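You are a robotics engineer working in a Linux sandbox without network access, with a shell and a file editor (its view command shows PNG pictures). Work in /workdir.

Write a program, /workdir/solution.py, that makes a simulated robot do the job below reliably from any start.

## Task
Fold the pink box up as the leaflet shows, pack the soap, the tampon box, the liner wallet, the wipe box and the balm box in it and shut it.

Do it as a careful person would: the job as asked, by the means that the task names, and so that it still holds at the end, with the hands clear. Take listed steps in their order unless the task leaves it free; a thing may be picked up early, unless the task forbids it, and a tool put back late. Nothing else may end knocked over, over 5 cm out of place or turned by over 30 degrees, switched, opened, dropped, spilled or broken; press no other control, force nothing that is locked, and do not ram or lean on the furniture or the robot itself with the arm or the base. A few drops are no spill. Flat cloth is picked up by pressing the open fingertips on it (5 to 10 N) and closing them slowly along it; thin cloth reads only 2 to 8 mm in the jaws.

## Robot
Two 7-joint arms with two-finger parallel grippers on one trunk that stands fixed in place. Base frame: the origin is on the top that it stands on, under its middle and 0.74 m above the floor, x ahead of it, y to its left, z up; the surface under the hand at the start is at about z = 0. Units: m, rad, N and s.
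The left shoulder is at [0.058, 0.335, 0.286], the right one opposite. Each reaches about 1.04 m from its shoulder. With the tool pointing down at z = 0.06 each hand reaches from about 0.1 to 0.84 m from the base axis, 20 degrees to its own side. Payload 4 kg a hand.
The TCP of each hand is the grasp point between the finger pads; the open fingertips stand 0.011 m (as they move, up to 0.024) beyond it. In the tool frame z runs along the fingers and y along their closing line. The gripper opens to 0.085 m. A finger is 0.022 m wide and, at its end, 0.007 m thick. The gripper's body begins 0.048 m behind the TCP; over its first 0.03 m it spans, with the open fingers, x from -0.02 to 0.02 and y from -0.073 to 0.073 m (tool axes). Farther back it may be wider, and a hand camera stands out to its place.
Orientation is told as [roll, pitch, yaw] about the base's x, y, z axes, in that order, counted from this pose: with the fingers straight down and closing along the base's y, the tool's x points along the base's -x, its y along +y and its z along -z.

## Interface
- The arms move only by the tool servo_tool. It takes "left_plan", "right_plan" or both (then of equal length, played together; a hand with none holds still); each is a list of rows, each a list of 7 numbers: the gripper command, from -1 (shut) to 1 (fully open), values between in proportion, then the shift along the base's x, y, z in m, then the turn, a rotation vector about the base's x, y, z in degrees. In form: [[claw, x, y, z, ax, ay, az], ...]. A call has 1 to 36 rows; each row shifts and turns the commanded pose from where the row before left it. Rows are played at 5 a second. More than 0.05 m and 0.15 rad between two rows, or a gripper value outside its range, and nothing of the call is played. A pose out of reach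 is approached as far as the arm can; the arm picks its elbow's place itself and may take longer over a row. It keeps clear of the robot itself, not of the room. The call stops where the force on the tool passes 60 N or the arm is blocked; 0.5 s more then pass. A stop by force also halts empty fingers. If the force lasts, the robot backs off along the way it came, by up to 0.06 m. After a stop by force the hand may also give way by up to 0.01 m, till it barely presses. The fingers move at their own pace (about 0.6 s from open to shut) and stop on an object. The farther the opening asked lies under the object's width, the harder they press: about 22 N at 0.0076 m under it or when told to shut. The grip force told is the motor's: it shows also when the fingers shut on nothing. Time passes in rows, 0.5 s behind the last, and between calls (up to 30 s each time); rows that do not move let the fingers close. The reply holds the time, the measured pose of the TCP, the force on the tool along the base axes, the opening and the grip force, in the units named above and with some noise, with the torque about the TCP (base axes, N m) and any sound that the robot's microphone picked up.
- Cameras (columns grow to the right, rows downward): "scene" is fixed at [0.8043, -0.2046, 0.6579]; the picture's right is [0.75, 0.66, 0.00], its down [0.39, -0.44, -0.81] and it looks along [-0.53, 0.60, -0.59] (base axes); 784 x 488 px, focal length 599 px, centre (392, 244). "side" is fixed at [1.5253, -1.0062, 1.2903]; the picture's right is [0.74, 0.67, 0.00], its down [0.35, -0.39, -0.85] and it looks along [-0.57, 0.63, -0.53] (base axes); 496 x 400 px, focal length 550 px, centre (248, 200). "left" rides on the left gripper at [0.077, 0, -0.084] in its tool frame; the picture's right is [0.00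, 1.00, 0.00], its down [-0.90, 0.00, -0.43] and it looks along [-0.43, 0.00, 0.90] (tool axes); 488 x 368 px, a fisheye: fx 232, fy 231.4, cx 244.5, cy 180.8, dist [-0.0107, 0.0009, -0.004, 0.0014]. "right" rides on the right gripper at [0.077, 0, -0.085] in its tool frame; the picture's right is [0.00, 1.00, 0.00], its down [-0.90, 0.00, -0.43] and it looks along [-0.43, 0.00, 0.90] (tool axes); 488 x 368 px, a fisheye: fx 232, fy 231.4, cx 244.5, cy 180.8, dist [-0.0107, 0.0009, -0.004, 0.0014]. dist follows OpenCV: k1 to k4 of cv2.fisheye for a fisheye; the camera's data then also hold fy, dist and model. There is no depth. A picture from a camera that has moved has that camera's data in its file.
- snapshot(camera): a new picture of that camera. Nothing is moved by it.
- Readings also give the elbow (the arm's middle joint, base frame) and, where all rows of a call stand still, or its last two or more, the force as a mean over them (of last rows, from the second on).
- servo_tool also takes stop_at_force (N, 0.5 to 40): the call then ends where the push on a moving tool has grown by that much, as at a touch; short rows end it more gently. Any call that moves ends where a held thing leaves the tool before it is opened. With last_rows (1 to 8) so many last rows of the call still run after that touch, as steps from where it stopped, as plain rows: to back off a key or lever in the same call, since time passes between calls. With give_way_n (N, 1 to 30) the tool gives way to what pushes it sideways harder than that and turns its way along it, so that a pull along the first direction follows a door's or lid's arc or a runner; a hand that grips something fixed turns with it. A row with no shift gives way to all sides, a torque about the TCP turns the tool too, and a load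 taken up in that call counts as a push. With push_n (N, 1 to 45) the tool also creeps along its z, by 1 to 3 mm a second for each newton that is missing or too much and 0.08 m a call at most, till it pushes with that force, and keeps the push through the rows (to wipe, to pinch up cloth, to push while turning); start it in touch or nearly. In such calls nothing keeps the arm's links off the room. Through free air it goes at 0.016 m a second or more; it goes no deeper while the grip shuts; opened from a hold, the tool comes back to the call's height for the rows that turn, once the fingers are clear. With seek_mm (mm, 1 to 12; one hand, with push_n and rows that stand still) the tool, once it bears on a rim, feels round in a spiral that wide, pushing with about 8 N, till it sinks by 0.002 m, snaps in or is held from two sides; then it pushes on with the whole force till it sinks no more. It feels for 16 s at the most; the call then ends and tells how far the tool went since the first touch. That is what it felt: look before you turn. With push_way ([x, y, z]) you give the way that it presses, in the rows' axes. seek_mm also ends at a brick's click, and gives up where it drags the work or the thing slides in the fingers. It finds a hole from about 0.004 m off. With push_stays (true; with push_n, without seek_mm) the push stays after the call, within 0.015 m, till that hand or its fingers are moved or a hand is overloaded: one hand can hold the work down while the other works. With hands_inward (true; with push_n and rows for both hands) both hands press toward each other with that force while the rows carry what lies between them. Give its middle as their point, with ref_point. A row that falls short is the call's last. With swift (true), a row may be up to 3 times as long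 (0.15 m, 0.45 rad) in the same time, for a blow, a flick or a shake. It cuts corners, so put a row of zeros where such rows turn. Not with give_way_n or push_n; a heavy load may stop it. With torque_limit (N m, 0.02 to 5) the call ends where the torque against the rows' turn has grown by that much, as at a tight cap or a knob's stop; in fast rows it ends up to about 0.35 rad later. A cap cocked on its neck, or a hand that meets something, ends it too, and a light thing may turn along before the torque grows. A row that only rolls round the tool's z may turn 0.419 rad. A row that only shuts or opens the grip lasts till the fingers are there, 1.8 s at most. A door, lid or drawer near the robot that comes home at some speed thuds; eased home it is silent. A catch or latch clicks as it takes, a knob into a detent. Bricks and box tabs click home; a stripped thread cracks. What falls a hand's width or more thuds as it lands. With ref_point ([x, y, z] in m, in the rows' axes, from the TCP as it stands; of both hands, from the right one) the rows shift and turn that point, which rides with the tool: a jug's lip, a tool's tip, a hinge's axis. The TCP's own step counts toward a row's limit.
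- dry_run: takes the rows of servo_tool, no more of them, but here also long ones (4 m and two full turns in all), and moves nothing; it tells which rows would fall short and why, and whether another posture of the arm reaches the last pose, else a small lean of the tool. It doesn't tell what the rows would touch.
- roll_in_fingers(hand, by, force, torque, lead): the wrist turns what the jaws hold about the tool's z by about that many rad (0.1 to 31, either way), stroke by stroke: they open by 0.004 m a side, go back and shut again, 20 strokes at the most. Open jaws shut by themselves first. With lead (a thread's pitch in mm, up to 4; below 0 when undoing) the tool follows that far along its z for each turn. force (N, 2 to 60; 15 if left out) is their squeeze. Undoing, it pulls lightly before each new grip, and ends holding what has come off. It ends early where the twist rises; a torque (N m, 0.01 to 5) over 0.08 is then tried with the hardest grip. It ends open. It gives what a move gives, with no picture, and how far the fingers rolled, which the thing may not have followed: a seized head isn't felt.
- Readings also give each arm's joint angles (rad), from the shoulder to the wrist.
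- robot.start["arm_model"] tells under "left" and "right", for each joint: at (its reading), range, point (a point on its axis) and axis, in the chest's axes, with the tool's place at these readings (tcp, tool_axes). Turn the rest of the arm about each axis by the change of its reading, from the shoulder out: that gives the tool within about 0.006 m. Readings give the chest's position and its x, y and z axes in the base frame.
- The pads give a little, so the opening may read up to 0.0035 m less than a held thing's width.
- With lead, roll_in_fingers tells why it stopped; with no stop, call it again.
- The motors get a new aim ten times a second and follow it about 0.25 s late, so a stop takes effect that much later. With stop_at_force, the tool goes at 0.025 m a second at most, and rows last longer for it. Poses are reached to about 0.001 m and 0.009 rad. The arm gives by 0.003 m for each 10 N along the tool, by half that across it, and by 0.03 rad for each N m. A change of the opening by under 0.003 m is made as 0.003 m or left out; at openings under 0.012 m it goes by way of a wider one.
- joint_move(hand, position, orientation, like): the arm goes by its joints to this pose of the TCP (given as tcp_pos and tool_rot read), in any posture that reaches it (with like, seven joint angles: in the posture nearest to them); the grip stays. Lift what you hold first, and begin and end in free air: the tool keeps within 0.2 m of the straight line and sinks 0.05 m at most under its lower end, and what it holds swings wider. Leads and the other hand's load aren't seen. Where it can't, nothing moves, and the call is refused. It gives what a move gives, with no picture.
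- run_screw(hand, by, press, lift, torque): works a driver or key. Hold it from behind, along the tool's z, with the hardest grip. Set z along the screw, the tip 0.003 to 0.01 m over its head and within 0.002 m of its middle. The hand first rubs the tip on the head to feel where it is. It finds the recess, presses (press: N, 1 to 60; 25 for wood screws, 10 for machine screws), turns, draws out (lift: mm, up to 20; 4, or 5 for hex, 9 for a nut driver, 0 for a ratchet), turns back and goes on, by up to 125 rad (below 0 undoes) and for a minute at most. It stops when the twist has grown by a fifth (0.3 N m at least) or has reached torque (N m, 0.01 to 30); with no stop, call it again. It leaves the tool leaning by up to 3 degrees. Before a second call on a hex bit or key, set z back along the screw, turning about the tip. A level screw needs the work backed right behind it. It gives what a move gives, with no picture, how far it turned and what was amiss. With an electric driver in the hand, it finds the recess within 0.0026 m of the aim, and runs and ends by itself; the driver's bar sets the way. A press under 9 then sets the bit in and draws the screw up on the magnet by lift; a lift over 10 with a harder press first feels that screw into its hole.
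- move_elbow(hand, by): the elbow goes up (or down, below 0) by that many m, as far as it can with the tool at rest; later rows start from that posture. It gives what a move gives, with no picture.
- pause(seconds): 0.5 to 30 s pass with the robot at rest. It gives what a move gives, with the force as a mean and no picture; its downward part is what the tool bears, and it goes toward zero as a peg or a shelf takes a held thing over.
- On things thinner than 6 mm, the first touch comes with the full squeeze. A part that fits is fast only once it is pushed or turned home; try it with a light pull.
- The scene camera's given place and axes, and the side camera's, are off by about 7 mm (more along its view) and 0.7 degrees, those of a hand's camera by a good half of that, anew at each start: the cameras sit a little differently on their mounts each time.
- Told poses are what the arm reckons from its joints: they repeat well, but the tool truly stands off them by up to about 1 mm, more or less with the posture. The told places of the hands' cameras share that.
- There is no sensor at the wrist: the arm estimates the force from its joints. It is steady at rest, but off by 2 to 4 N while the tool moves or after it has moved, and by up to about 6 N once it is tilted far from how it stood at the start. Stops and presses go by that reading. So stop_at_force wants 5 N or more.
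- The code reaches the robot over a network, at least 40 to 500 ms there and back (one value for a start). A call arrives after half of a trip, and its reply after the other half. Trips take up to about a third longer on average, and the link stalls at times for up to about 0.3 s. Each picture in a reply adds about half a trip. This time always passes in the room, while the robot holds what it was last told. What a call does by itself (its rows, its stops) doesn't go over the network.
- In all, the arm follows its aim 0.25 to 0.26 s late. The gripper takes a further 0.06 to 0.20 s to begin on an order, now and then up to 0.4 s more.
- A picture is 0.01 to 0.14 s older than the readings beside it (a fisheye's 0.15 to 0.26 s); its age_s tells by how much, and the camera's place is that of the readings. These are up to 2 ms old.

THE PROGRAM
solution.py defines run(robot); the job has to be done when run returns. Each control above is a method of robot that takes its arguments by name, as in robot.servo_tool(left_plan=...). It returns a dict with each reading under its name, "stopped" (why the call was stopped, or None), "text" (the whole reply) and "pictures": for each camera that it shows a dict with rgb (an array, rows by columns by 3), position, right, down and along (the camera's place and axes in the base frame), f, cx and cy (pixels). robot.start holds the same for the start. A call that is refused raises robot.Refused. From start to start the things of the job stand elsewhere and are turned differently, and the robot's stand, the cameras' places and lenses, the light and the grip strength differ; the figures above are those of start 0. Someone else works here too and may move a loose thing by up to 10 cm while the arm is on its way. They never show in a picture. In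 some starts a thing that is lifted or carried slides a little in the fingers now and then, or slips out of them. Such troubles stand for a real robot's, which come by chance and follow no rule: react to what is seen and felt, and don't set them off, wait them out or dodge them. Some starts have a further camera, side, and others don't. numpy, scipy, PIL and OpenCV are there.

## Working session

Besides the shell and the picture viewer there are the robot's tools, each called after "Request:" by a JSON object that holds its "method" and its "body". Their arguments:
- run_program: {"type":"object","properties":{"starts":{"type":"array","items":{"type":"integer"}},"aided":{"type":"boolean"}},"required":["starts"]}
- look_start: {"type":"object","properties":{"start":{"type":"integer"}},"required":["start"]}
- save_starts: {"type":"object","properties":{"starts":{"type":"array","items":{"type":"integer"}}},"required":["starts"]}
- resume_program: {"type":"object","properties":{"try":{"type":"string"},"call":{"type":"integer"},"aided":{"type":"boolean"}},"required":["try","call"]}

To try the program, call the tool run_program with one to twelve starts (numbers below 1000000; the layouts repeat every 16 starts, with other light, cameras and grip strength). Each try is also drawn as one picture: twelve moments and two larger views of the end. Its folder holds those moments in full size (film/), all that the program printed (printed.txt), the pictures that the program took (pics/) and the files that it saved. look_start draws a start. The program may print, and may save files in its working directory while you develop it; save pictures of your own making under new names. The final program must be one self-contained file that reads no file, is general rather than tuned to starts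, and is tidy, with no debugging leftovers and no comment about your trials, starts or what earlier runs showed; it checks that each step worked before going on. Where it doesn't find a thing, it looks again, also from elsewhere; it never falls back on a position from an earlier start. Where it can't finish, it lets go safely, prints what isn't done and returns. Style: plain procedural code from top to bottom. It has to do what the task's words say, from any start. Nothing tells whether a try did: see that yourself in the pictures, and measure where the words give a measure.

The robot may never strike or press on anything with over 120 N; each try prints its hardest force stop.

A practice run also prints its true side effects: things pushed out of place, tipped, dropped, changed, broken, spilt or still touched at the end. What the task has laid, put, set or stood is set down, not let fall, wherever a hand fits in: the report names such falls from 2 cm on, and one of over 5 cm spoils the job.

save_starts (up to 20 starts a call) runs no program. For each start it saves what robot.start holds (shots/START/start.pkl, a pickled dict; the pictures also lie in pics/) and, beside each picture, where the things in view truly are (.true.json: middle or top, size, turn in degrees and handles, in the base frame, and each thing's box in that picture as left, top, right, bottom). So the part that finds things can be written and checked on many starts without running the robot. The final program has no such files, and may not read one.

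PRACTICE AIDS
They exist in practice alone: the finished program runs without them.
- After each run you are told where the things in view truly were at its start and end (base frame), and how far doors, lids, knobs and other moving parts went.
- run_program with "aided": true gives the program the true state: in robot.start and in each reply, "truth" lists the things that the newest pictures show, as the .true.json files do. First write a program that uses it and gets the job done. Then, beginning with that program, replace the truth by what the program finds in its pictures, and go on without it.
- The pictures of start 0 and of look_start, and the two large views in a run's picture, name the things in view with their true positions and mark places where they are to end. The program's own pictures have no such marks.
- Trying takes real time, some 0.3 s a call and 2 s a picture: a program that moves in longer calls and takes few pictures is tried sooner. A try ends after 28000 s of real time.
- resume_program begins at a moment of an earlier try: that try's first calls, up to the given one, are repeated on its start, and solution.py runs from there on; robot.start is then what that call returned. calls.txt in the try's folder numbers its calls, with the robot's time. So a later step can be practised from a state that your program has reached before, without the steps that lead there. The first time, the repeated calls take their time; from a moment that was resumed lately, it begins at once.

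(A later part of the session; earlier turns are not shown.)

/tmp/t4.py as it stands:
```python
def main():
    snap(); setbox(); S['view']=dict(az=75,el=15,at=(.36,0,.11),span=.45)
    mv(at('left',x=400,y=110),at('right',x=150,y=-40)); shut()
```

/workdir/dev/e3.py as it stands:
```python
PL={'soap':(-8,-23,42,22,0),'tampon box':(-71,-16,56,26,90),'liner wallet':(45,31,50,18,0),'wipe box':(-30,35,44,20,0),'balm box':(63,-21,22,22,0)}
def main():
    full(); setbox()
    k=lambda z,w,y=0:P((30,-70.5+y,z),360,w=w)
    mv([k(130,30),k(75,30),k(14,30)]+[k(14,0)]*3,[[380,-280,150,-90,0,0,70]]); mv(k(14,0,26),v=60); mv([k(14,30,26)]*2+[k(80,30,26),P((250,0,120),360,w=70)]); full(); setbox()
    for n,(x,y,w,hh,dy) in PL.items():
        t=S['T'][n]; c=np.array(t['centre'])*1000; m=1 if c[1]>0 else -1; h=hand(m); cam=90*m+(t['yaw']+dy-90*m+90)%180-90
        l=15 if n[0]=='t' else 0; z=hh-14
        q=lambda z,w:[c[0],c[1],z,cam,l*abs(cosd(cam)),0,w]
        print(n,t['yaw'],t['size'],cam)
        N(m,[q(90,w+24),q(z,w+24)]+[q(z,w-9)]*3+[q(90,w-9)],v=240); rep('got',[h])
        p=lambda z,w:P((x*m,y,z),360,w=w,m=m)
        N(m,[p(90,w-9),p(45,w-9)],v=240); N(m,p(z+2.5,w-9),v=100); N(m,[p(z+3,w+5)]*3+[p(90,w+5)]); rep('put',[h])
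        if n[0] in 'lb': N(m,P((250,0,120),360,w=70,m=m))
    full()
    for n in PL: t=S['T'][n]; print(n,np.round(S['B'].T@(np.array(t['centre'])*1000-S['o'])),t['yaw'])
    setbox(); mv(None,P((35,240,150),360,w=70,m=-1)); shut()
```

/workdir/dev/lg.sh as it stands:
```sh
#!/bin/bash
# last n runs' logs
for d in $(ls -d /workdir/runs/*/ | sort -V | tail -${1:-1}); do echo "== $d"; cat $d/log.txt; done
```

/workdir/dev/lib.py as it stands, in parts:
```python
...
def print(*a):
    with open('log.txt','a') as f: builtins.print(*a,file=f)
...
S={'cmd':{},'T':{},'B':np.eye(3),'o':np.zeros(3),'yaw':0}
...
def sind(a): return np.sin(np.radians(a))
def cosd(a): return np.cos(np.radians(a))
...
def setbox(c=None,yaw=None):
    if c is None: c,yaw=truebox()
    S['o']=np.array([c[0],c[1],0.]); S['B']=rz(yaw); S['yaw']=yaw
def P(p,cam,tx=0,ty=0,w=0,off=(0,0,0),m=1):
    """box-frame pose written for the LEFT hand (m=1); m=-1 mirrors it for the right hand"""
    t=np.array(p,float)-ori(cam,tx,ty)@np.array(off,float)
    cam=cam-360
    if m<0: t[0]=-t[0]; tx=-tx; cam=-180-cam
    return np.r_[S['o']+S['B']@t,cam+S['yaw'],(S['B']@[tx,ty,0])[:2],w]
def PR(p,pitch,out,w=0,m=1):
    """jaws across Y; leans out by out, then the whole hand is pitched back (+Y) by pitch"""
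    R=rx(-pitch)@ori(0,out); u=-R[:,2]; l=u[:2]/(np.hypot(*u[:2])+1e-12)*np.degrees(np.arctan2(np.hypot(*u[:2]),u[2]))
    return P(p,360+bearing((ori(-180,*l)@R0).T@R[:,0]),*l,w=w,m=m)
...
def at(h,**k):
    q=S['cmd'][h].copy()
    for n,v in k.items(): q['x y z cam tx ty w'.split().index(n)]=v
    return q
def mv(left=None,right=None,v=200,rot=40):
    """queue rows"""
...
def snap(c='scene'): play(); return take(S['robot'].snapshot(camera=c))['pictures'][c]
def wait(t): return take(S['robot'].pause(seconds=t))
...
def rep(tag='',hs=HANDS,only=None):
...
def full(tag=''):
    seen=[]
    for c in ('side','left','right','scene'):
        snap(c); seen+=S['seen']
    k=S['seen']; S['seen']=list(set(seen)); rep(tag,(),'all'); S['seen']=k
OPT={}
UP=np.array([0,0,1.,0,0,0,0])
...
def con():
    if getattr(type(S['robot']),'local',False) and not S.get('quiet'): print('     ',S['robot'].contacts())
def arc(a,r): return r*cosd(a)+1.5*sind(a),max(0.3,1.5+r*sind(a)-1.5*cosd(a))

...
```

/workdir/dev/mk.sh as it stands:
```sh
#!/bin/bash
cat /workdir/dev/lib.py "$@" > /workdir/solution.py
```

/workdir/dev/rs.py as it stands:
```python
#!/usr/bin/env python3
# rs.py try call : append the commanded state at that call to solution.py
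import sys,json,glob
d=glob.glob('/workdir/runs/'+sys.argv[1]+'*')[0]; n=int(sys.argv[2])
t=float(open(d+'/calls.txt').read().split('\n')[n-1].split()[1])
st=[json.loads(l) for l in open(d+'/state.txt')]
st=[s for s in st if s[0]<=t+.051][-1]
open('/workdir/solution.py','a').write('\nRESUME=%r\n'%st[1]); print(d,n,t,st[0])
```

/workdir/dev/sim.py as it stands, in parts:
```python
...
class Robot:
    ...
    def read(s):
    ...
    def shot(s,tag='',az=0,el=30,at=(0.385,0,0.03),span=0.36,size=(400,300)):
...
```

View /tmp/film.png

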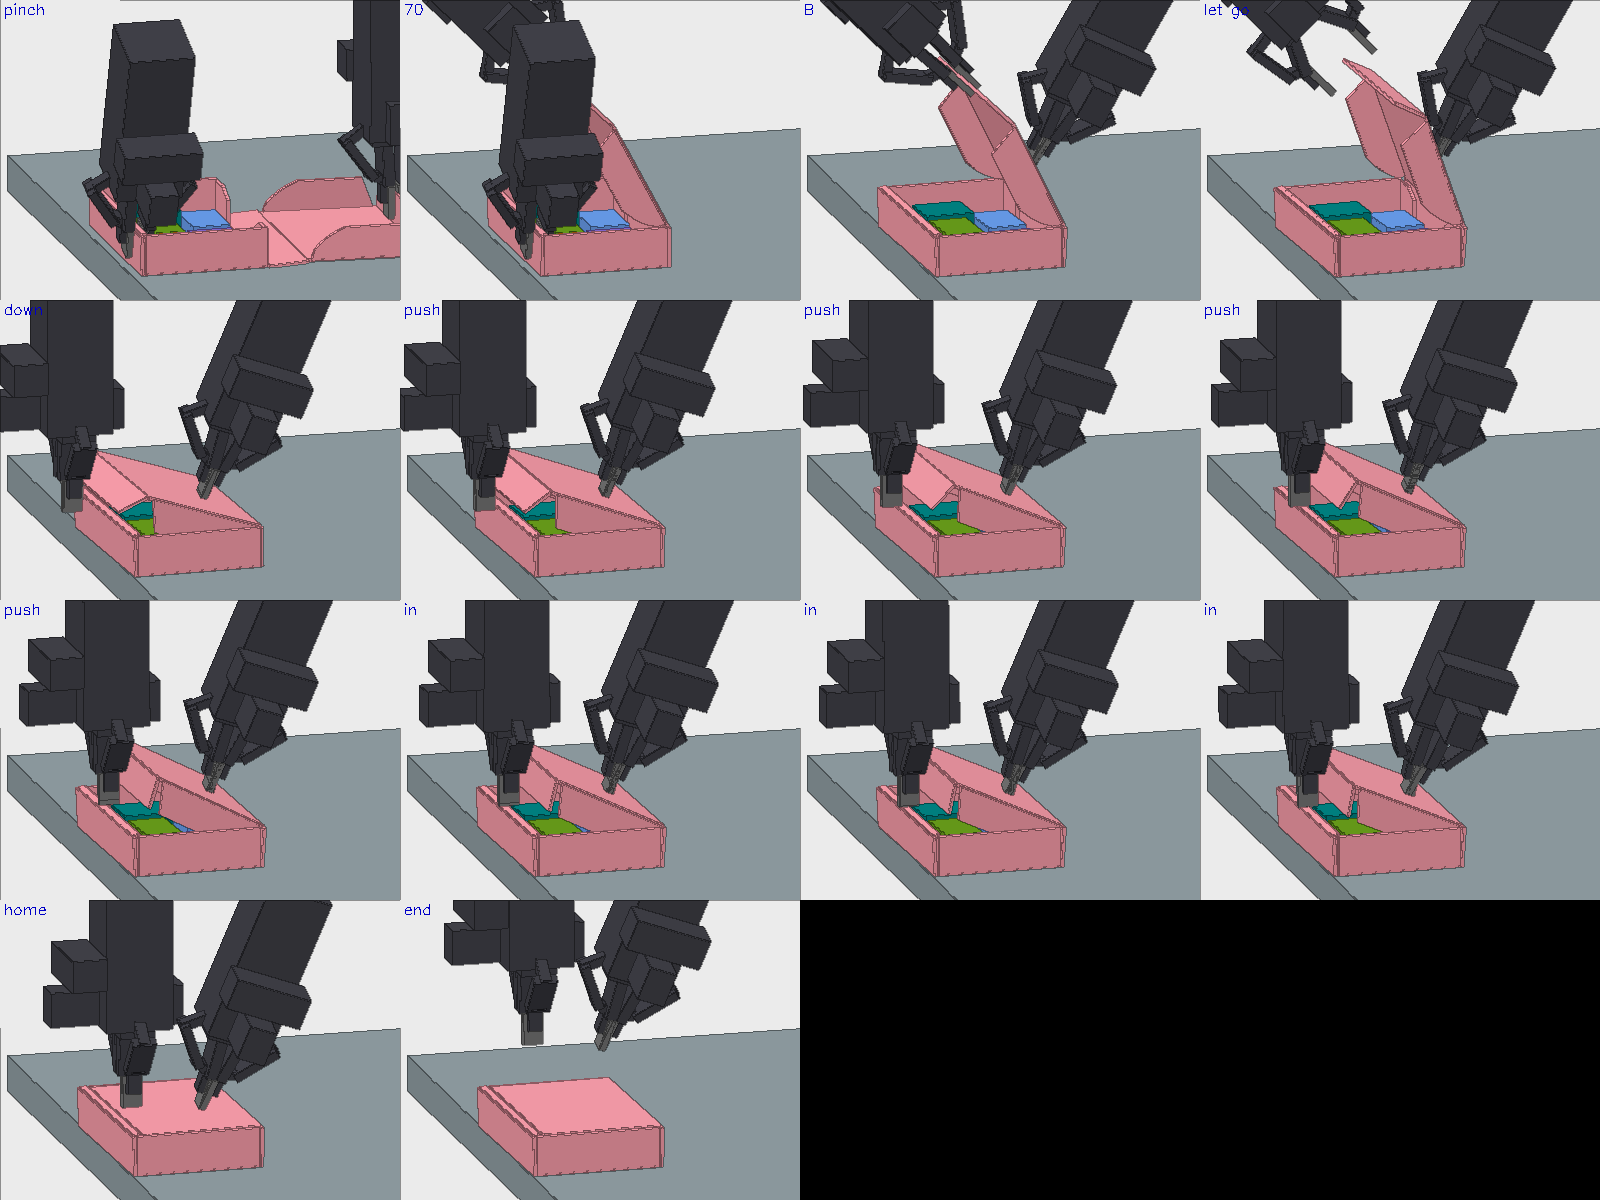

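```bash
cd /workdir; cat > dev/s3.py <<'E'
def lidpt(e,u,d=1.5): return 74-u*cosd(e)+d*sind(e),46.5+u*sind(e)+d*cosd(e)
def shut():
    O=lambda k,v:float(OPT.get(k,v)); U=O('u',55); E=O('e',14)
    k=lambda z,w:PR((62,-70.5,z),0,20,w)
    f=lambda a,w=0,dy=0,dz=0:P((35,74+184*cosd(a)+dy,7.5+184*sind(a)+dz),360,w=w,m=-1)
    mv([k(75,28),k(40,28)],[f(25,70,10,45),f(20,70,10)],v=240); mv(k(14,28),f(12,70,10),v=100)
    mv([k(14,0)]*4,[f(0,70,10),f(0,0),f(0,0),f(0,0)]); rep('pinch'); shot('pinch')
    def c(b,l,p,w=0,r=8):
        return PR((35,74+45*cosd(b)+138*cosd(b+l)+r*sind(p),1.5+45*sind(b)+138*sind(b+l)+r*cosd(p)),p,0,w,-1)
    mv(None,[c(a,0,-a/2.5) for a in range(10,91,10)]+[c(91,10,-41),c(91,20,-43),c(91,28,-44)]); rep('70'); shot('70'); con()
    b=lambda e,d=0:PR((15,*lidpt(e,U,1.5+d+7*sind(abs(e-max(20,e-35))))),max(20,e-35),10)
    mv([k(14,28),k(14,28),k(70,28),PR((165,-65,75),0,8)]); rep('alone',['right']); snap('left')
    mv([PR((165,20,75),0,4),PR((160,115,80),0,0),PR((70,120,90),20,0),b(62,30),b(62,0)]); rep('B'); shot('B')
    mv(None,[c(91,28,-44,60)]*2+[c(91,28,-44,60,44)]); rep('let go'); shot('let go')
    g=lambda y,z:P((15,y-11+O('dy',0),z),270,m=-1)
    mv([b(e,-2) for e in (62,53,42)],[P((35,-70,210),350,0,-32,m=-1),P((35,-110,185),330,0,-22,m=-1),P((25,-130,140),305,0,-10,m=-1),g(-125,130)]); rep('42'); snap('right')
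    o=S['o']; snap(); setbox(); U-=(S['B'].T@(o-S['o']))[1]*cosd(42); print('U',U)
    mv([b(e,-2) for e in (28,E)],[g(-122,90),g(-110,46)]); rep('down'); shot('down'); con()
    for e,y,z in ((E,-92,48),(E+2,-82,52),(E+4,-72,52),(E+5,-59,52)):
        mv(b(e,-2),g(y,z),v=50); rep('push'); shot('push')
    con()
    for e,d in ((14,-6),(8,-8),(0,-8)):
        mv(b(e,d),v=50); rep('in'); shot('in')
    con()
    mv(None,[g(-75,53),g(-75,85),g(-40,85)]); mv(b(0,0),g(-40,44),v=60); rep('home'); shot('home')
    mv(at('left',z=120),at('right',z=120)); rep('off'); wait(1); full('end'); shot('end'); con()
E
python3 dev/sim.py dev/s3.py /tmp/t4.py load=lid packed=1 rev=1 | tail -18; dev/mk.sh dev/s3.py dev/e3.py; dev/rs.py 022 91
```

```text
[8|18s] 42 L(15 36 87.0)e(0.2 1.8 2.1)f(0 3 5)w0 R(-15 -136 130.3)e(-0.4 0.4 0.3)f(-1 1 1)w0 box(-1 -12 1 y2.3 t0) BW=90 LID=38 FL=45
U 46.15221762314747
[11|19s] down L(17 31 61.0)e(1.5 1.6 3.1)f(3 3 7)w0 R(-15 -122 46.4)e(-0.2 -0.5 0.4)f(0 -1 1)w0 LID=75 LW=94
      {'back wall/left back ear': 1.5, 'back wall/right back ear': 1.5, 'lid/leftbf': 6.9}
[12|20s] push L(16 31 60.7)e(1.1 1.4 2.9)f(2 3 7)w0 R(-15 -104 47.7)e(0.3 -0.6 -0.3)f(1 -1 -1)w0
[13|20s] push L(16 32 63.2)e(0.9 2.6 4.1)f(2 5 10)w0 R(-15 -97 51.3)e(0.3 -3.5 -0.7)f(1 -6 -2)w0 BW=89 LID=74 FL=58
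[14|21s] push L(16 34 65.1)e(0.8 3.5 4.6)f(1 6 11)w0 R(-15 -88 51.4)e(0.3 -5.0 -0.6)f(0 -9 -2)w0 BW=87 LID=72 FL=73
[15|22s] push L(16 34 66.8)e(0.7 4.1 5.7)f(1 7 14)w0 R(-15 -76 51.0)e(0.2 -5.7 -1.0)f(0 -10 -2)w0 LID=70 FL=93
      {'lid/leftaf': 13.9, 'lid/leftbf': 1.5, 'rightaf/lid flap': 4.6, 'rightbf/lid flap': 4.6, 'left lid wing/left back ear': 1.5, 'right lid wing/right back ear': 1.5}
[16|22s] in L(16 34 65.7)e(0.6 5.8 11.7)f(1 10 28)w0 R(-15 -76 49.4)e(0.2 -5.6 -2.6)f(0 -10 -6)w0
[17|23s] in L(16 32 59.9)e(0.5 4.5 12.0)f(1 8 29)w0 R(-15 -75 49.9)e(0.1 -5.0 -2.1)f(0 -9 -5)w0 LID=78 FL=95
[18|24s] in L(16 32 57.8)e(0.4 4.2 15.5)f(1 8 37)w0 R(-15 -74 50.3)e(0.1 -3.6 -1.7)f(0 -7 -4)w0 WT=82 IW=81 LID=80 FL=97
      {'inner wall/lid flap': 5.6, 'lid/leftaf': 24.4, 'lid/leftbf': 12.4, 'rightaf/lid flap': 3.4, 'rightbf/lid flap': 2.1, 'left lid wing/left back ear': 2.0, 'right lid wing/right back ear': 2.0, 'balm box/right lid wing': 2.3}
[19|25s] home L(15 28 50.7)e(0.3 0.4 0.3)f(0 1 1)w0 R(-15 -53 46.4)e(0.2 -1.7 2.4)f(0 -3 6)w0 FW=88 WT=88 IW=88 BW=89 LID=92 FL=92
[20|26s] off L(15 28 119.6)e(0.2 0.3 -0.4)f(0 0 -1)w0 R(-15 -51 119.5)e(0.2 -0.4 -0.5)f(0 -1 -1)w0
[25|26s] end LS=90 RS=90 LFE=90 RFE=90 LBE=90 RBE=90 FW=88 WT=88 IW=88 BW=89 LID=91 LW=93 RW=93 FL=91
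      {'inner wall/lid flap': 5.7, 'left lid wing/left back ear': 3.0, 'right lid wing/right back ear': 2.9}
real 8s
/workdir/runs/022_start4 91 221.1 221.1
```

Request:
{"method": "resume_program", "body": {"try": "022_start4", "call": 91, "aided": true}}

```text
start 4: the program ran to its end; ended at 316 s after 48 calls; force stops 0; side effects: care box on the floor; picture: runs/025_start4/film.png
truly, at the start (base frame, m): pink box middle [0.314, 0.242, 0.002], turned 99.0 degrees; soap middle [0.338, -0.088, 0.011], turned 148.0 degrees; pink box inside top [0.312, 0.241, 0.003], turned 99.0 degrees; tampon box middle [0.165, -0.156, 0.013], turned 158.0 degrees; liner wallet middle [0.315, 0.014, 0.009], turned -71.0 degrees; wipe box middle [0.405, 0.599, 0.01], turned -3.0 degrees; balm box middle [0.336, 0.46, 0.011], turned 140.0 degrees; pink box left side middle [0.334, 0.109, 0.002], turned to 0.0 degrees (shut 90.0, open 0.0); pink box left front ear middle [0.432, 0.124, 0.002], turned to -0.0 degrees (shut 90.0, open 0.0); pink box right front ear middle [0.392, 0.389, 0.002], turned to -0.0 degrees (shut 90.0, open 0.0); pink box left back ear middle [0.239, 0.095, 0.002], turned to 0.0 degrees (shut 90.0, open 0.0); pink box right side middle [0.294, 0.374, 0.002], turned to 0.0 degrees (shut 90.0, open 0.0); pink box left lid wing middle [0.144, 0.091, 0.002], turned to 0.0 degrees (shut 90.0, open 0.0); pink box front wall middle [0.41, 0.256, 0.002], turned to -0.0 degrees (shut 90.0, open 0.0); pink box wall top middle [0.435, 0.26, 0.002], turned to -0.0 degrees (shut 90.0, open 0.0); pink box inner wall middle [0.46, 0.264, 0.002], turned to -0.0 degrees (shut 90.0, open 0.0)
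truly, at the end (base frame, m): pink box middle [0.458, -0.094, -0.738], turned 113.0 degrees; soap middle [0.494, -0.068, -0.726], turned -66.0 degrees; pink box inside top [0.456, -0.095, -0.737], turned 113.0 degrees; tampon box middle [0.514, -0.129, -0.724], turned -157.0 degrees; liner wallet middle [0.41, -0.05, -0.728], turned -67.0 degrees; wipe box middle [0.449, -0.116, -0.727], turned -82.0 degrees; balm box middle [0.468, -0.007, -0.726], turned 116.0 degrees
truly, parts that move: pink box left side turns from 90 (shut) to 0 (open) degrees: 0 at the start, 0 to 89.5 on the way, 89.5 at the end; pink box left front ear turns from 90 (shut) to 0 (open) degrees: -0 at the start, -0 to -0 on the way, -0 at the end; pink box right front ear turns from 90 (shut) to 0 (open) degrees: -0 at the start, -0 to -0 on the way, -0 at the end; pink box left back ear turns from 90 (shut) to 0 (open) degrees: 0 at the start, 0 to 90 on the way, 88.8 at the end; pink box right side turns from 90 (shut) to 0 (open) degrees: 0 at the start, 0 to 89.5 on the way, 89.5 at the end; pink box left lid wing turns from 90 (shut) to 0 (open) degrees: 0 at the start, 0 to 100.1 on the way, 100 at the end; pink box front wall turns from 90 (shut) to 0 (open) degrees: -0 at the start, -0 to 89.6 on the way, 89.3 at the end; pink box wall top turns from 90 (shut) to 0 (open) degrees: -0 at the start, -0 to 90.7 on the way, 89.5 at the end
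```

```bash
cd /workdir; dev/lg.sh | tail -n +18 | cut -c1-260
```

```text
[19|280s] put L(64 -22 90.8)e(1.3 -1.5 0.7)f(1 0 -1)w27
[24|282s]  LS=90 RS=90 LBE=88 RBE=89 FW=89 WT=90 IW=89 LW=100 RW=97
soap [ -9. -26.  14.] -87.0
tampon box [-69. -17.  16.] 179.0
liner wallet [42. 31. 12.] -90.0
wipe box [-27.  34.  13.] -90.0
balm box [ 63. -21.  14.] 90.0
[25|288s] pinch L(62 -70 14.0)e(0.5 0.0 0.2)f(0 2 -1)w10 R(-36 258 7.6)e(-1.2 0.5 0.2)f(-3 -2 3)w3 IW=90 LID=0 FL=90
[26|291s] 70 L(64 -73 14.0)e(1.8 -2.0 0.2)f(2 1 0)w10 R(-38 3 173.3)e(-2.6 1.9 0.3)f(-4 3 3)w3 RBE=90 LID=28 FL=17
[27|293s] alone R(-37 2 173.6)e(-1.5 1.2 0.7)f(-2 0 3)w3 box(2 -4 2 y-0.2 t0) RW=96
[29|296s] B L(16 51 98.5)e(0.6 -1.7 0.9)f(-1 2 1)w0 R(-37 2 173.6)e(-1.5 1.1 0.7)f(-2 0 3)w3 box(2 -4 2 y-0.4 t0) LBE=90 BW=90
[30|299s] let go L(17 51 98.3)e(1.5 -1.7 0.7)f(0 4 2)w0 R(-37 -23 199.3)e(-1.8 1.2 0.5)f(-3 1 -2)w60 box(1 -14 2 y-1.6 t0) BW=88 LID=18 FL=32
[31|303s] 42 L(16 33 85.6)e(1.4 -1.4 0.7)f(0 3 2)w0 R(-16 -135 129.9)e(-1.5 1.0 -0.1)f(-2 0 1)w0 box(-3 -44 2 y-6.1 t0) BW=84
U 22.245017733603248
[34|305s] down L(17 51 52.5)e(1.8 -1.4 0.4)f(1 2 1)w0 R(-17 -121 45.3)e(-2.2 0.3 -0.7)f(0 0 1)w0 box(-1 -35 4 y-7.5 t13) LBE=89 BW=72 LID=16
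[35|306s] push L(16 51 52.6)e(1.6 -1.4 0.5)f(1 2 2)w0 R(-17 -103 48.2)e(-1.6 0.4 0.2)f(-1 -2 1)w0 box(-1 -36 5 y-7.6 t14) BW=71
[36|307s] push L(16 51 52.6)e(1.6 -1.5 -0.0)f(1 2 1)w0 R(-17 -93 51.8)e(-1.8 0.5 -0.2)f(-2 -1 1)w0 box(-1 -36 5 y-7.6 t14)
[37|308s] push L(16 51 53.8)e(1.5 -1.8 0.6)f(2 2 0)w0 R(-17 -82 51.4)e(-2.1 0.9 -0.6)f(-2 -2 0)w0 box(1 -89 -29 y-2.5 t37) BW=44 LID=10
  !! heard: thud, thud
[38|308s] push L(17 51 53.6)e(1.6 -1.9 0.2)f(2 1 0)w0 R(-17 -69 51.6)e(-1.6 0.6 -0.4)f(-2 0 1)w0 box(-82 -45 -738 y28.9 t0)
[39|309s] in L(16 51 48.6)e(0.9 -0.5 0.3)f(0 2 1)w0 R(-17 -69 51.4)e(-1.7 0.6 -0.6)f(-2 0 1)w0 box(-82 -45 -738 y28.9 t0)
[40|310s] in L(17 50 44.7)e(1.8 -1.0 0.1)f(2 2 1)w0 R(-17 -69 51.4)e(-1.7 0.6 -0.6)f(-2 0 1)w0 box(-82 -45 -738 y28.9 t0)
[41|311s] in L(17 51 42.7)e(1.6 -0.8 0.3)f(0 1 1)w0 R(-17 -69 51.4)e(-1.7 0.6 -0.6)f(-2 0 1)w0 box(-82 -45 -738 y28.9 t0)
[42|313s] home L(17 51 50.3)e(1.6 -1.1 -0.1)f(1 1 -1)w0 R(-17 -50 43.5)e(-1.6 0.8 -0.5)f(-3 1 1)w0 box(-82 -45 -738 y28.9 t0)
[43|314s] off L(16 52 120.5)e(1.3 -0.3 0.5)f(0 -1 1)w0 R(-16 -50 120.1)e(-1.5 1.1 0.1)f(-2 1 1)w0 box(-82 -45 -738 y28.9 t0)
[48|316s] end box(-82 -45 -738 y28.9 t0)
```

View /workdir/runs/025_start4/film.png

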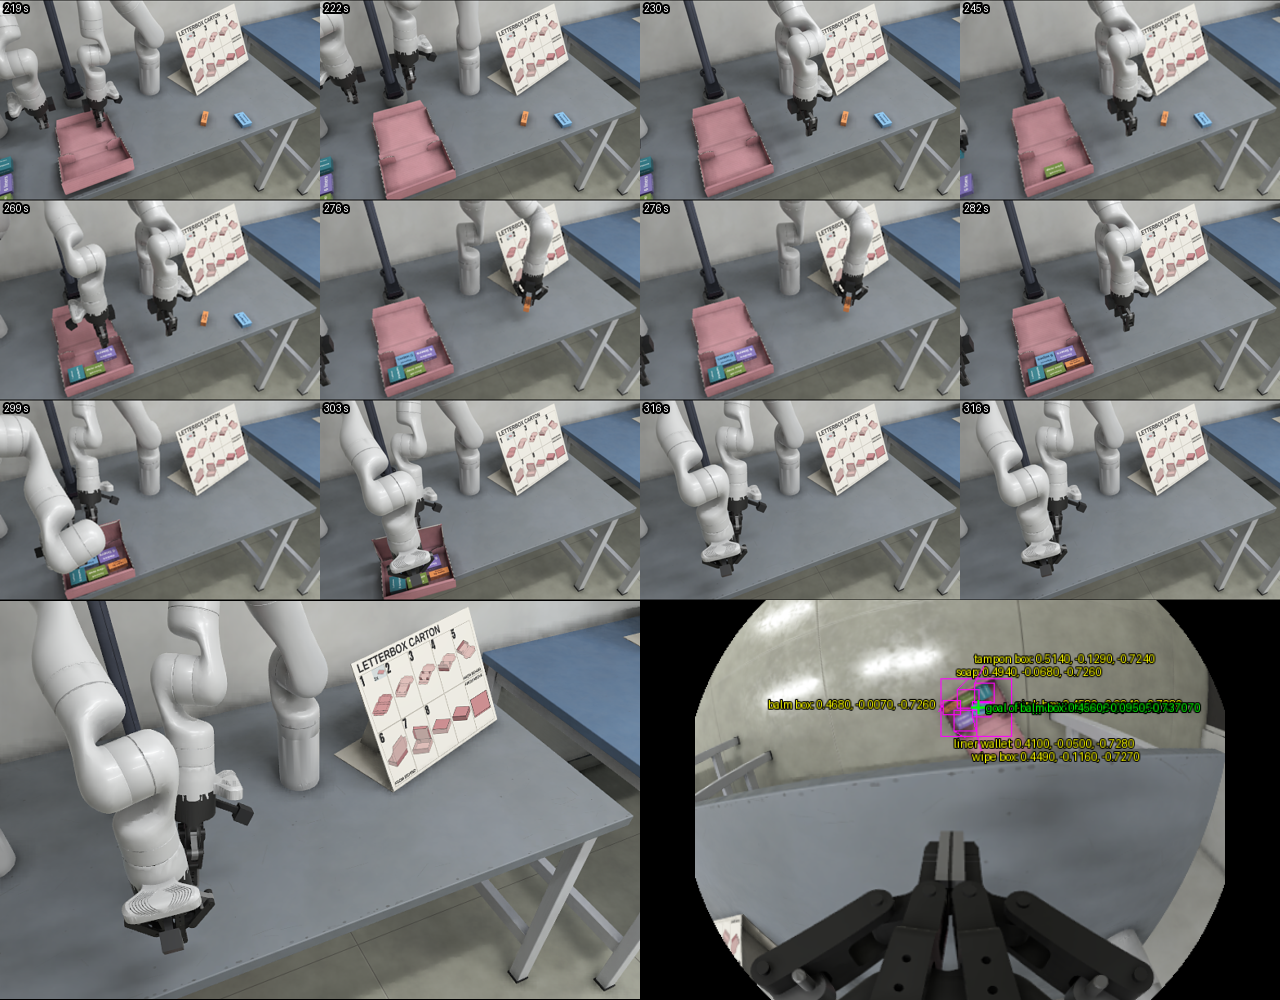

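```bash
cd /workdir
python3 - <<'E'
s=open('dev/s3.py').read()
i=s.index("    g=lambda y,z:")
s=s[:i]+'''    g=lambda y,z,l=0,w=0,x=12:P((x,y-11*cosd(l)+O('dy',0),z-11*sind(l)),270,0,-l,w,m=-1)
    mv(None,[P((35,-90,190),345,0,-34,60,m=-1),P((20,-125,120),305,0,-30,70,m=-1),g(-115,50,28,70,-5),g(-105,36,28,70,-5)],rot=42); rep('front')
    mv(b(55,-2),g(-76,36,28,70,-5),v=80); rep('stop'); shot('stop')
    for e in (45,35,24): mv(b(e,-2),v=80); rep(str(e)); shot(str(e))
    snap('right')
    hy,hz=lidpt(20,138,0); f=lambda a,r:g(hy-r*cosd(a)-1.5*sind(a),hz-r*sind(a)+1.5*cosd(a))
    mv([b(24,-2),b(20,-2)],[g(-110,50,28,50),g(-120,100,14,20),g(-105,118),f(-35,30)]); rep('over'); shot('over')
    for a,r,d in ((10,26,-2),(35,26,-2),(55,27,-2),(75,28,-3),(95,30,-4),(100,33,-4)):
        mv(b(20,d),f(a,r),v=60); rep('push'); shot('push')
    con(); snap('right')
    for e,d,y in ((15,-5,-56),(10,-6,-60),(5,-6,-66)):
        mv(b(e,d),g(y,55),v=50); rep('in'); shot('in')
    con()
    mv(None,[g(-75,55),g(-75,85),g(-40,85)]); mv(b(0,0),g(-40,44),v=60); rep('home'); shot('home')
    mv(at('left',z=120),at('right',z=120)); rep('off'); wait(1); full('end'); shot('end'); con()
'''
s=s.replace("PR((15,*lidpt","PR((8,*lidpt")
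open('dev/s3.py','w').write(s)
E
python3 dev/sim.py dev/s3.py /tmp/t4.py load=lid packed=1 rev=1 mufin=.35 | tail -28 | cut -c1-200
```

```text
[2|5s] pinch L(62 -70 14.9)e(0.4 -0.1 1.2)f(1 0 3)w9 R(-35 258 8.2)e(-0.4 0.2 0.8)f(-1 0 2)w3 box(0 1 1 y-0.1 t0) LS=90 RS=90 LFE=90 RFE=90 LBE=89 RBE=89 FW=89 WT=91 IW=91 BW=4 LID=-4 LW=96 RW=94 FL=8
[3|8s] 70 L(62 -72 14.4)e(0.4 -1.2 0.6)f(1 -2 2)w9 R(-36 4 173.3)e(-0.7 2.8 0.3)f(-1 5 1)w2 box(-1 -1 3 y0.7 t1) BW=90 LID=27 FL=18
      {'front wall/leftaf': 26.3, 'leftbf/inner wall': 23.1, 'back wall/left back ear': 1.4, 'back wall/right back ear': 1.4, 'rightaf/lid flap': 29.9, 'rightbf/lid flap': 27.7}
[4|10s] alone R(-35 2 174.6)e(-0.4 0.8 1.6)f(-1 1 4)w2 box(-1 -13 1 y1.1 t0) FW=87 WT=80 IW=80 BW=89 LID=25 LW=95 RW=92 FL=21
[6|12s] B L(9 54 98.0)e(0.5 1.0 0.3)f(1 2 1)w0 R(-35 2 174.6)e(-0.0 0.7 1.7)f(0 1 4)w3 box(-1 -17 1 y0.3 t0)
[7|14s] let go L(8 54 97.9)e(0.3 0.6 0.2)f(0 1 1)w0 R(-35 -23 198.3)e(0.0 0.9 -0.4)f(0 2 -1)w59 box(-1 -29 2 y-1.1 t0) BW=79 LID=17 FL=45
[8|17s] front L(8 54 97.8)e(0.1 0.7 0.2)f(0 1 0)w0 R(5 -117 31.3)e(-0.5 -2.1 0.7)f(-1 -4 2)w69 box(-1 -29 2 y-1.0 t0)
[9|18s] stop L(8 49 94.1)e(0.0 3.3 0.6)f(0 6 1)w0 R(5 -90 30.9)e(-0.2 -4.8 0.3)f(0 -9 1)w69 box(0 -5 1 y-0.1 t0) FW=90 BW=91 LID=27
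[10|18s] 45 L(8 40 88.6)e(0.0 3.2 1.5)f(0 6 4)w0 R(5 -90 30.9)e(-0.2 -4.5 0.2)f(0 -8 1)w69 box(0 -5 1 y-0.1 t0) LID=38 LW=94
[11|19s] 35 L(8 32 81.1)e(0.0 2.6 2.0)f(0 5 5)w0 R(5 -90 30.8)e(-0.1 -4.4 0.2)f(0 -8 0)w69 box(0 -5 1 y-0.1 t0) LID=50
[12|20s] 24 L(8 26 71.2)e(0.0 2.1 2.3)f(0 4 6)w0 R(5 -90 30.8)e(-0.1 -4.3 0.2)f(0 -8 0)w69 box(0 -5 1 y-0.1 t0) LID=63
[14|21s] over L(8 24 67.0)e(0.0 1.8 2.1)f(0 3 5)w0 R(-12 -91 112.4)e(0.2 -0.9 0.3)f(0 -2 1)w0 box(0 -5 1 y-0.1 t0) FW=87 LID=69
[15|22s] push L(8 24 66.9)e(0.0 1.6 2.0)f(0 3 5)w0 R(-12 -92 91.0)e(0.1 0.4 0.3)f(0 1 1)w0 box(0 -5 1 y-0.1 t0)
[16|23s] push L(8 23 65.7)e(0.0 1.0 0.9)f(0 2 2)w0 R(-12 -91 81.1)e(0.1 -1.7 1.1)f(0 -3 3)w0 box(0 -5 1 y-0.1 t0) BW=90 LID=71 FL=51
[17|23s] push L(8 23 65.2)e(0.0 0.5 0.4)f(0 1 1)w0 R(-12 -86 73.8)e(0.1 -2.4 1.3)f(0 -4 3)w0 box(0 -2 1 y-0.3 t0) BW=88 LID=76 FL=56
[18|24s] push L(8 22 64.4)e(0.0 0.5 0.5)f(0 1 1)w0 R(-12 -78 68.2)e(-0.0 -2.6 1.2)f(0 -5 3)w0 box(0 5 1 y-0.7 t0) LID=78
[19|25s] push L(8 22 63.5)e(0.0 0.5 0.6)f(0 1 1)w0 R(-12 -68 64.8)e(-0.1 -2.6 1.1)f(0 -5 3)w0 box(0 13 1 y-1.2 t0) LID=80
[20|25s] push L(8 22 63.2)e(0.0 0.4 0.3)f(0 1 1)w0 R(-12 -64 62.1)e(-0.1 -2.0 1.2)f(0 -4 3)w0 box(0 18 1 y-1.3 t0) FL=55
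      {'rightaf/lid flap': 0.7, 'rightbf/lid flap': 2.8, 'left lid wing/left back ear': 1.3, 'right lid wing/right back ear': 1.3}
[22|26s] in L(8 21 59.5)e(-0.0 0.6 1.6)f(0 1 4)w0 R(-12 -67 55.5)e(-0.0 0.3 0.5)f(0 1 1)w0 box(0 18 1 y-1.3 t0) BW=89 LID=83 FL=51
[23|26s] in L(8 20 56.8)e(-0.0 0.9 4.0)f(0 2 10)w0 R(-12 -71 55.2)e(-0.0 0.5 0.2)f(0 1 1)w0 box(0 18 1 y-1.3 t0) BW=90 FL=44
[24|27s] in L(8 20 55.4)e(-0.0 1.1 6.8)f(0 2 16)w0 R(-12 -76 55.2)e(-0.0 0.5 0.2)f(0 1 0)w0 box(0 18 1 y-1.3 t0) LID=85 FL=37
      {'wall top/lid flap': 5.4, 'back wall/left back ear': 1.7, 'back wall/right back ear': 1.7, 'lid/leftaf': 9.7, 'lid/leftbf': 5.9}
[25|29s] home L(8 20 52.8)e(-0.0 0.6 2.4)f(0 1 6)w0 R(-12 -51 52.5)e(-0.0 -0.3 8.5)f(0 0 20)w0 box(0 18 1 y-1.4 t0) LID=88 FL=14
[26|30s] off L(8 19 119.6)e(-0.0 0.3 -0.4)f(0 1 -1)w0 R(-12 -51 119.7)e(-0.0 -0.1 -0.3)f(0 0 -1)w0 box(0 18 1 y-1.4 t0) BW=85 LID=62 FL=40
[31|30s] end box(0 18 1 y-1.4 t0) LS=90 RS=90 LFE=90 RFE=90 LBE=90 RBE=90 FW=87 WT=80 IW=80 BW=85 LID=62 LW=93 RW=93 FL=40
      {'rightbf/lid flap': 0.5, 'left lid wing/left back ear': 1.9, 'right lid wing/right back ear': 1.9}
real 14s
```

```bash
cd /workdir; cat /tmp/t3.py; cat >> dev/s2.py <<'E'
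def flap(hold):
    g=lambda d,z,w=0:P((48,257+d+7,z+1.2),360,8,-5,w=w,m=-1); f=lambda a,r:g(*arc(a,r))
    mv(None,[g(30,75),g(36,45),g(36,12)]); mv(None,[f(a,26) for a in (60,80,100,115,130,145,160)]+[g(-27,1)],v=70); rep('flap',['right']); shot('flap'); con()
    wait(hold); mv(None,[f(130,28),f(95,30),g(8,32),g(8,75)],v=150); rep('rel',())
E
cat > dev/s3.py <<'E'
def lidpt(e,u,d=1.5): return 74-u*cosd(e)+d*sind(e),46.5+u*sind(e)+d*cosd(e)
def shut():
    O=lambda k,v:float(OPT.get(k,v)); U=O('u',108)
    k=lambda z,w:PR((62,-70.5,z),0,20,w)
    f=lambda y,z,l=0:P((0,y,z),270,0,l,off=(11,0,0),m=-1)
    mv([k(75,28),k(40,28)],[f(266,120),f(266,60)],v=240); mv(k(14,28),f(266,20),v=120)
    mv([k(14,0)]*4,f(264,5)); rep('pinch'); shot('pinch')
    for a in (10,20,30,45,60,75,90): mv(None,f(74+181*cosd(a),183*sind(a)-22),v=150); rep(str(a),['right']); shot(str(a))
    b=lambda e,d=0:f(*lidpt(e,U,1.5+d),min(20,(90-e)*.4))
    mv(None,[b(e) for e in (80,70,60)],v=150); rep('60'); shot('60'); con()
    g=lambda y,z,w=70:P((0,y+O('dy',0),z),270,0,-28,w,off=(-11,0,0))
    mv([k(14,28),k(14,28),k(66,28),P((40,-115,70),320,10,-14,50),g(-110,45),g(-100,36)],rot=42); rep('front'); shot('front')
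    mv(g(-74,36),v=80); rep('stop')
    for e in (50,40,30,18): mv(None,b(e,-1),v=120); rep(str(e)); shot(str(e))
    snap('left')
    mv([g(-84,40),g(-84,61),g(-59,61)],v=100); rep('horn'); shot('horn'); con()
    mv(None,b(11,-1),v=60); rep('in'); shot('in'); con()
    mv(g(-84,62),v=100); mv(None,[b(5,-2),b(0,-4)],v=60); rep('home'); shot('home')
    mv(g(-100,120),at('right',z=120)); rep('off'); wait(1); full('end'); shot('end'); con()
E
cat > /tmp/t5.py <<'E'
def main():
    snap(); setbox(); S['view']=dict(az=75,el=15,at=(.3,0,.11),span=.5)
    hq=P((55,200,0),360,8); mv([hq+75*UP,hq+10*UP]); mv(hq-7*UP,v=40); flap(6); mv([hq+80*UP,P((80,-70,90),360,20)],at('right',z=120)); snap(); setbox(); shut()
E
python3 dev/sim.py dev/s2.py dev/s3.py /tmp/t5.py load=lid packed=1 rev=1 mufin=.35 | cut -c1-200
```

```text
def main():
    snap(); setbox(); S['view']=dict(az=70,el=20,at=(.3,0,.13),span=.65)
    seat(); back(); wing(1,2); lidhold(1); wing(-1,2)
    mv(at('left',z=200),at('right',z=200)); rep('end'); shot('end')
[2|6s] flap R(-48 241 9.1)e(-0.2 4.2 6.9)f(0 8 17)w0 box(1 0 10 y0.2 t7) LS=90 RS=90 LFE=90 RFE=90 LBE=89 RBE=89 FW=87 WT=79 IW=79 BW=7 LW=96 RW=94 FL=163
      {'lid/leftaf': 13.1, 'lid/leftbf': 12.6, 'rightaf/lid flap': 13.9, 'rightbf/lid flap': 3.1}
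[4|8s] rel box(1 0 10 y0.2 t6) FL=102
[7|15s] pinch L(62 -71 15.3)e(0.2 -0.2 1.5)f(0 0 4)w9 R(0 275 5.2)e(-0.2 0.3 0.2)f(0 1 1)w0 box(0 1 1 y-0.2 t0) FW=89 WT=91 IW=91 BW=20 LW=94 FL=97
[8|15s] 10 R(0 265 9.8)e(-0.2 1.9 0.0)f(0 3 0)w0 box(0 1 1 y-0.2 t0)
[9|16s] 20 R(0 256 40.2)e(-0.1 0.8 -0.4)f(0 1 -1)w0 box(0 1 1 y-0.2 t0) BW=25 LID=3
[10|17s] 30 R(0 243 69.2)e(-0.1 1.2 -0.3)f(0 2 -1)w0 BW=28 LID=5
[11|18s] 45 R(0 215 107.2)e(-0.2 1.7 -0.2)f(0 3 0)w0 BW=38 LID=10
[12|18s] 60 R(0 177 136.3)e(-0.2 1.8 -0.2)f(0 3 -1)w0 BW=48 LID=16
[13|19s] 75 R(0 134 154.3)e(-0.2 1.9 -0.4)f(0 3 -1)w0 BW=59 LID=20
[14|20s] 90 R(0 87 160.6)e(-0.1 2.1 -0.4)f(0 4 -1)w0 BW=74
[15|21s] 60 L(62 -71 14.1)e(0.1 -0.9 0.3)f(0 -2 1)w9 R(0 34 139.0)e(-0.1 2.3 0.6)f(0 4 1)w0 BW=90 LID=28
      {'front wall/leftaf': 25.5, 'leftbf/inner wall': 24.2, 'back wall/left back ear': 1.5, 'back wall/right back ear': 1.5, 'lid/rightaf': 0.7, 'lid/rightbf': 2.0}
[16|26s] front L(0 -112 31.5)e(0.5 -2.7 0.8)f(1 -5 2)w69 R(0 33 138.8)e(-0.0 1.0 0.4)f(0 2 1)w0 box(5 -23 1 y3.3 t0) FW=88 WT=80 IW=80 BW=87 LID=22 FL=95
[17|26s] stop L(0 -87 30.9)e(0.2 -3.4 0.2)f(0 -6 1)w69 R(0 33 138.8)e(0.0 1.1 0.3)f(0 2 1)w0 box(8 0 2 y0.0 t0) BW=90 LID=28
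[18|27s] 50 L(0 -86 30.8)e(0.2 -2.8 0.2)f(0 -5 0)w69 R(0 18 127.3)e(0.0 2.2 0.7)f(0 4 2)w0 box(8 0 1 y0.0 t0) LID=39
[19|28s] 40 L(0 -86 30.8)e(0.2 -2.7 0.2)f(0 -5 0)w69 R(0 4 113.5)e(-0.0 2.0 1.0)f(0 4 2)w0 box(8 0 1 y-0.0 t0) LID=49
[20|28s] 30 L(0 -86 30.8)e(0.2 -2.6 0.2)f(0 -5 0)w69 R(0 -7 98.3)e(-0.0 1.8 1.1)f(0 3 3)w0 box(8 0 1 y-0.0 t0) LID=59
[21|29s] 18 L(0 -86 30.8)e(0.1 -2.5 0.1)f(0 -5 0)w69 R(0 -16 78.1)e(-0.0 1.8 1.6)f(0 3 4)w0 box(8 0 1 y-0.0 t0) LID=71
[23|30s] horn L(0 -70 55.3)e(0.1 -1.7 -0.3)f(0 -3 -1)w69 R(0 -17 77.9)e(-0.0 1.4 1.3)f(0 2 3)w0 box(8 0 1 y-0.0 t0) FL=104
      {'lid/rightaf': 2.1, 'lid/rightbf': 2.1, 'leftaf/lid flap': 1.0, 'leftbf/lid flap': 1.1}
[24|31s] in L(0 -71 55.0)e(0.1 -2.1 -0.6)f(0 -4 -1)w69 R(0 -19 67.0)e(-0.0 2.2 3.2)f(0 4 8)w0 box(8 0 1 y-0.0 t0) LID=80 FL=107
      {'lid/rightaf': 3.6, 'lid/rightbf': 3.6, 'leftaf/lid flap': 2.1, 'leftbf/lid flap': 2.1}
[25|32s] home L(0 -93 56.4)e(0.0 0.4 -0.2)f(0 1 0)w69 R(0 -22 46.4)e(-0.0 1.7 6.2)f(0 3 15)w0 box(8 0 1 y-0.0 t0) WT=83 IW=83 LID=93 FL=103
[26|33s] off L(0 -109 114.2)e(-0.0 0.6 -0.4)f(0 1 -1)w69 R(0 -23 119.7)e(-0.0 0.6 -0.3)f(0 1 -1)w0 box(8 0 1 y-0.0 t0) WT=80 IW=80 BW=85 LID=61
[31|33s] end box(8 0 1 y-0.0 t0) LS=90 RS=90 LFE=90 RFE=90 LBE=90 RBE=90 FW=87 WT=80 IW=80 BW=85 LID=61 LW=93 RW=93 FL=102
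      {'lid/rightaf': 0.4, 'lid/rightbf': 0.4, 'left lid wing/left back ear': 2.0, 'right lid wing/right back ear': 2.0}
real 13s
```

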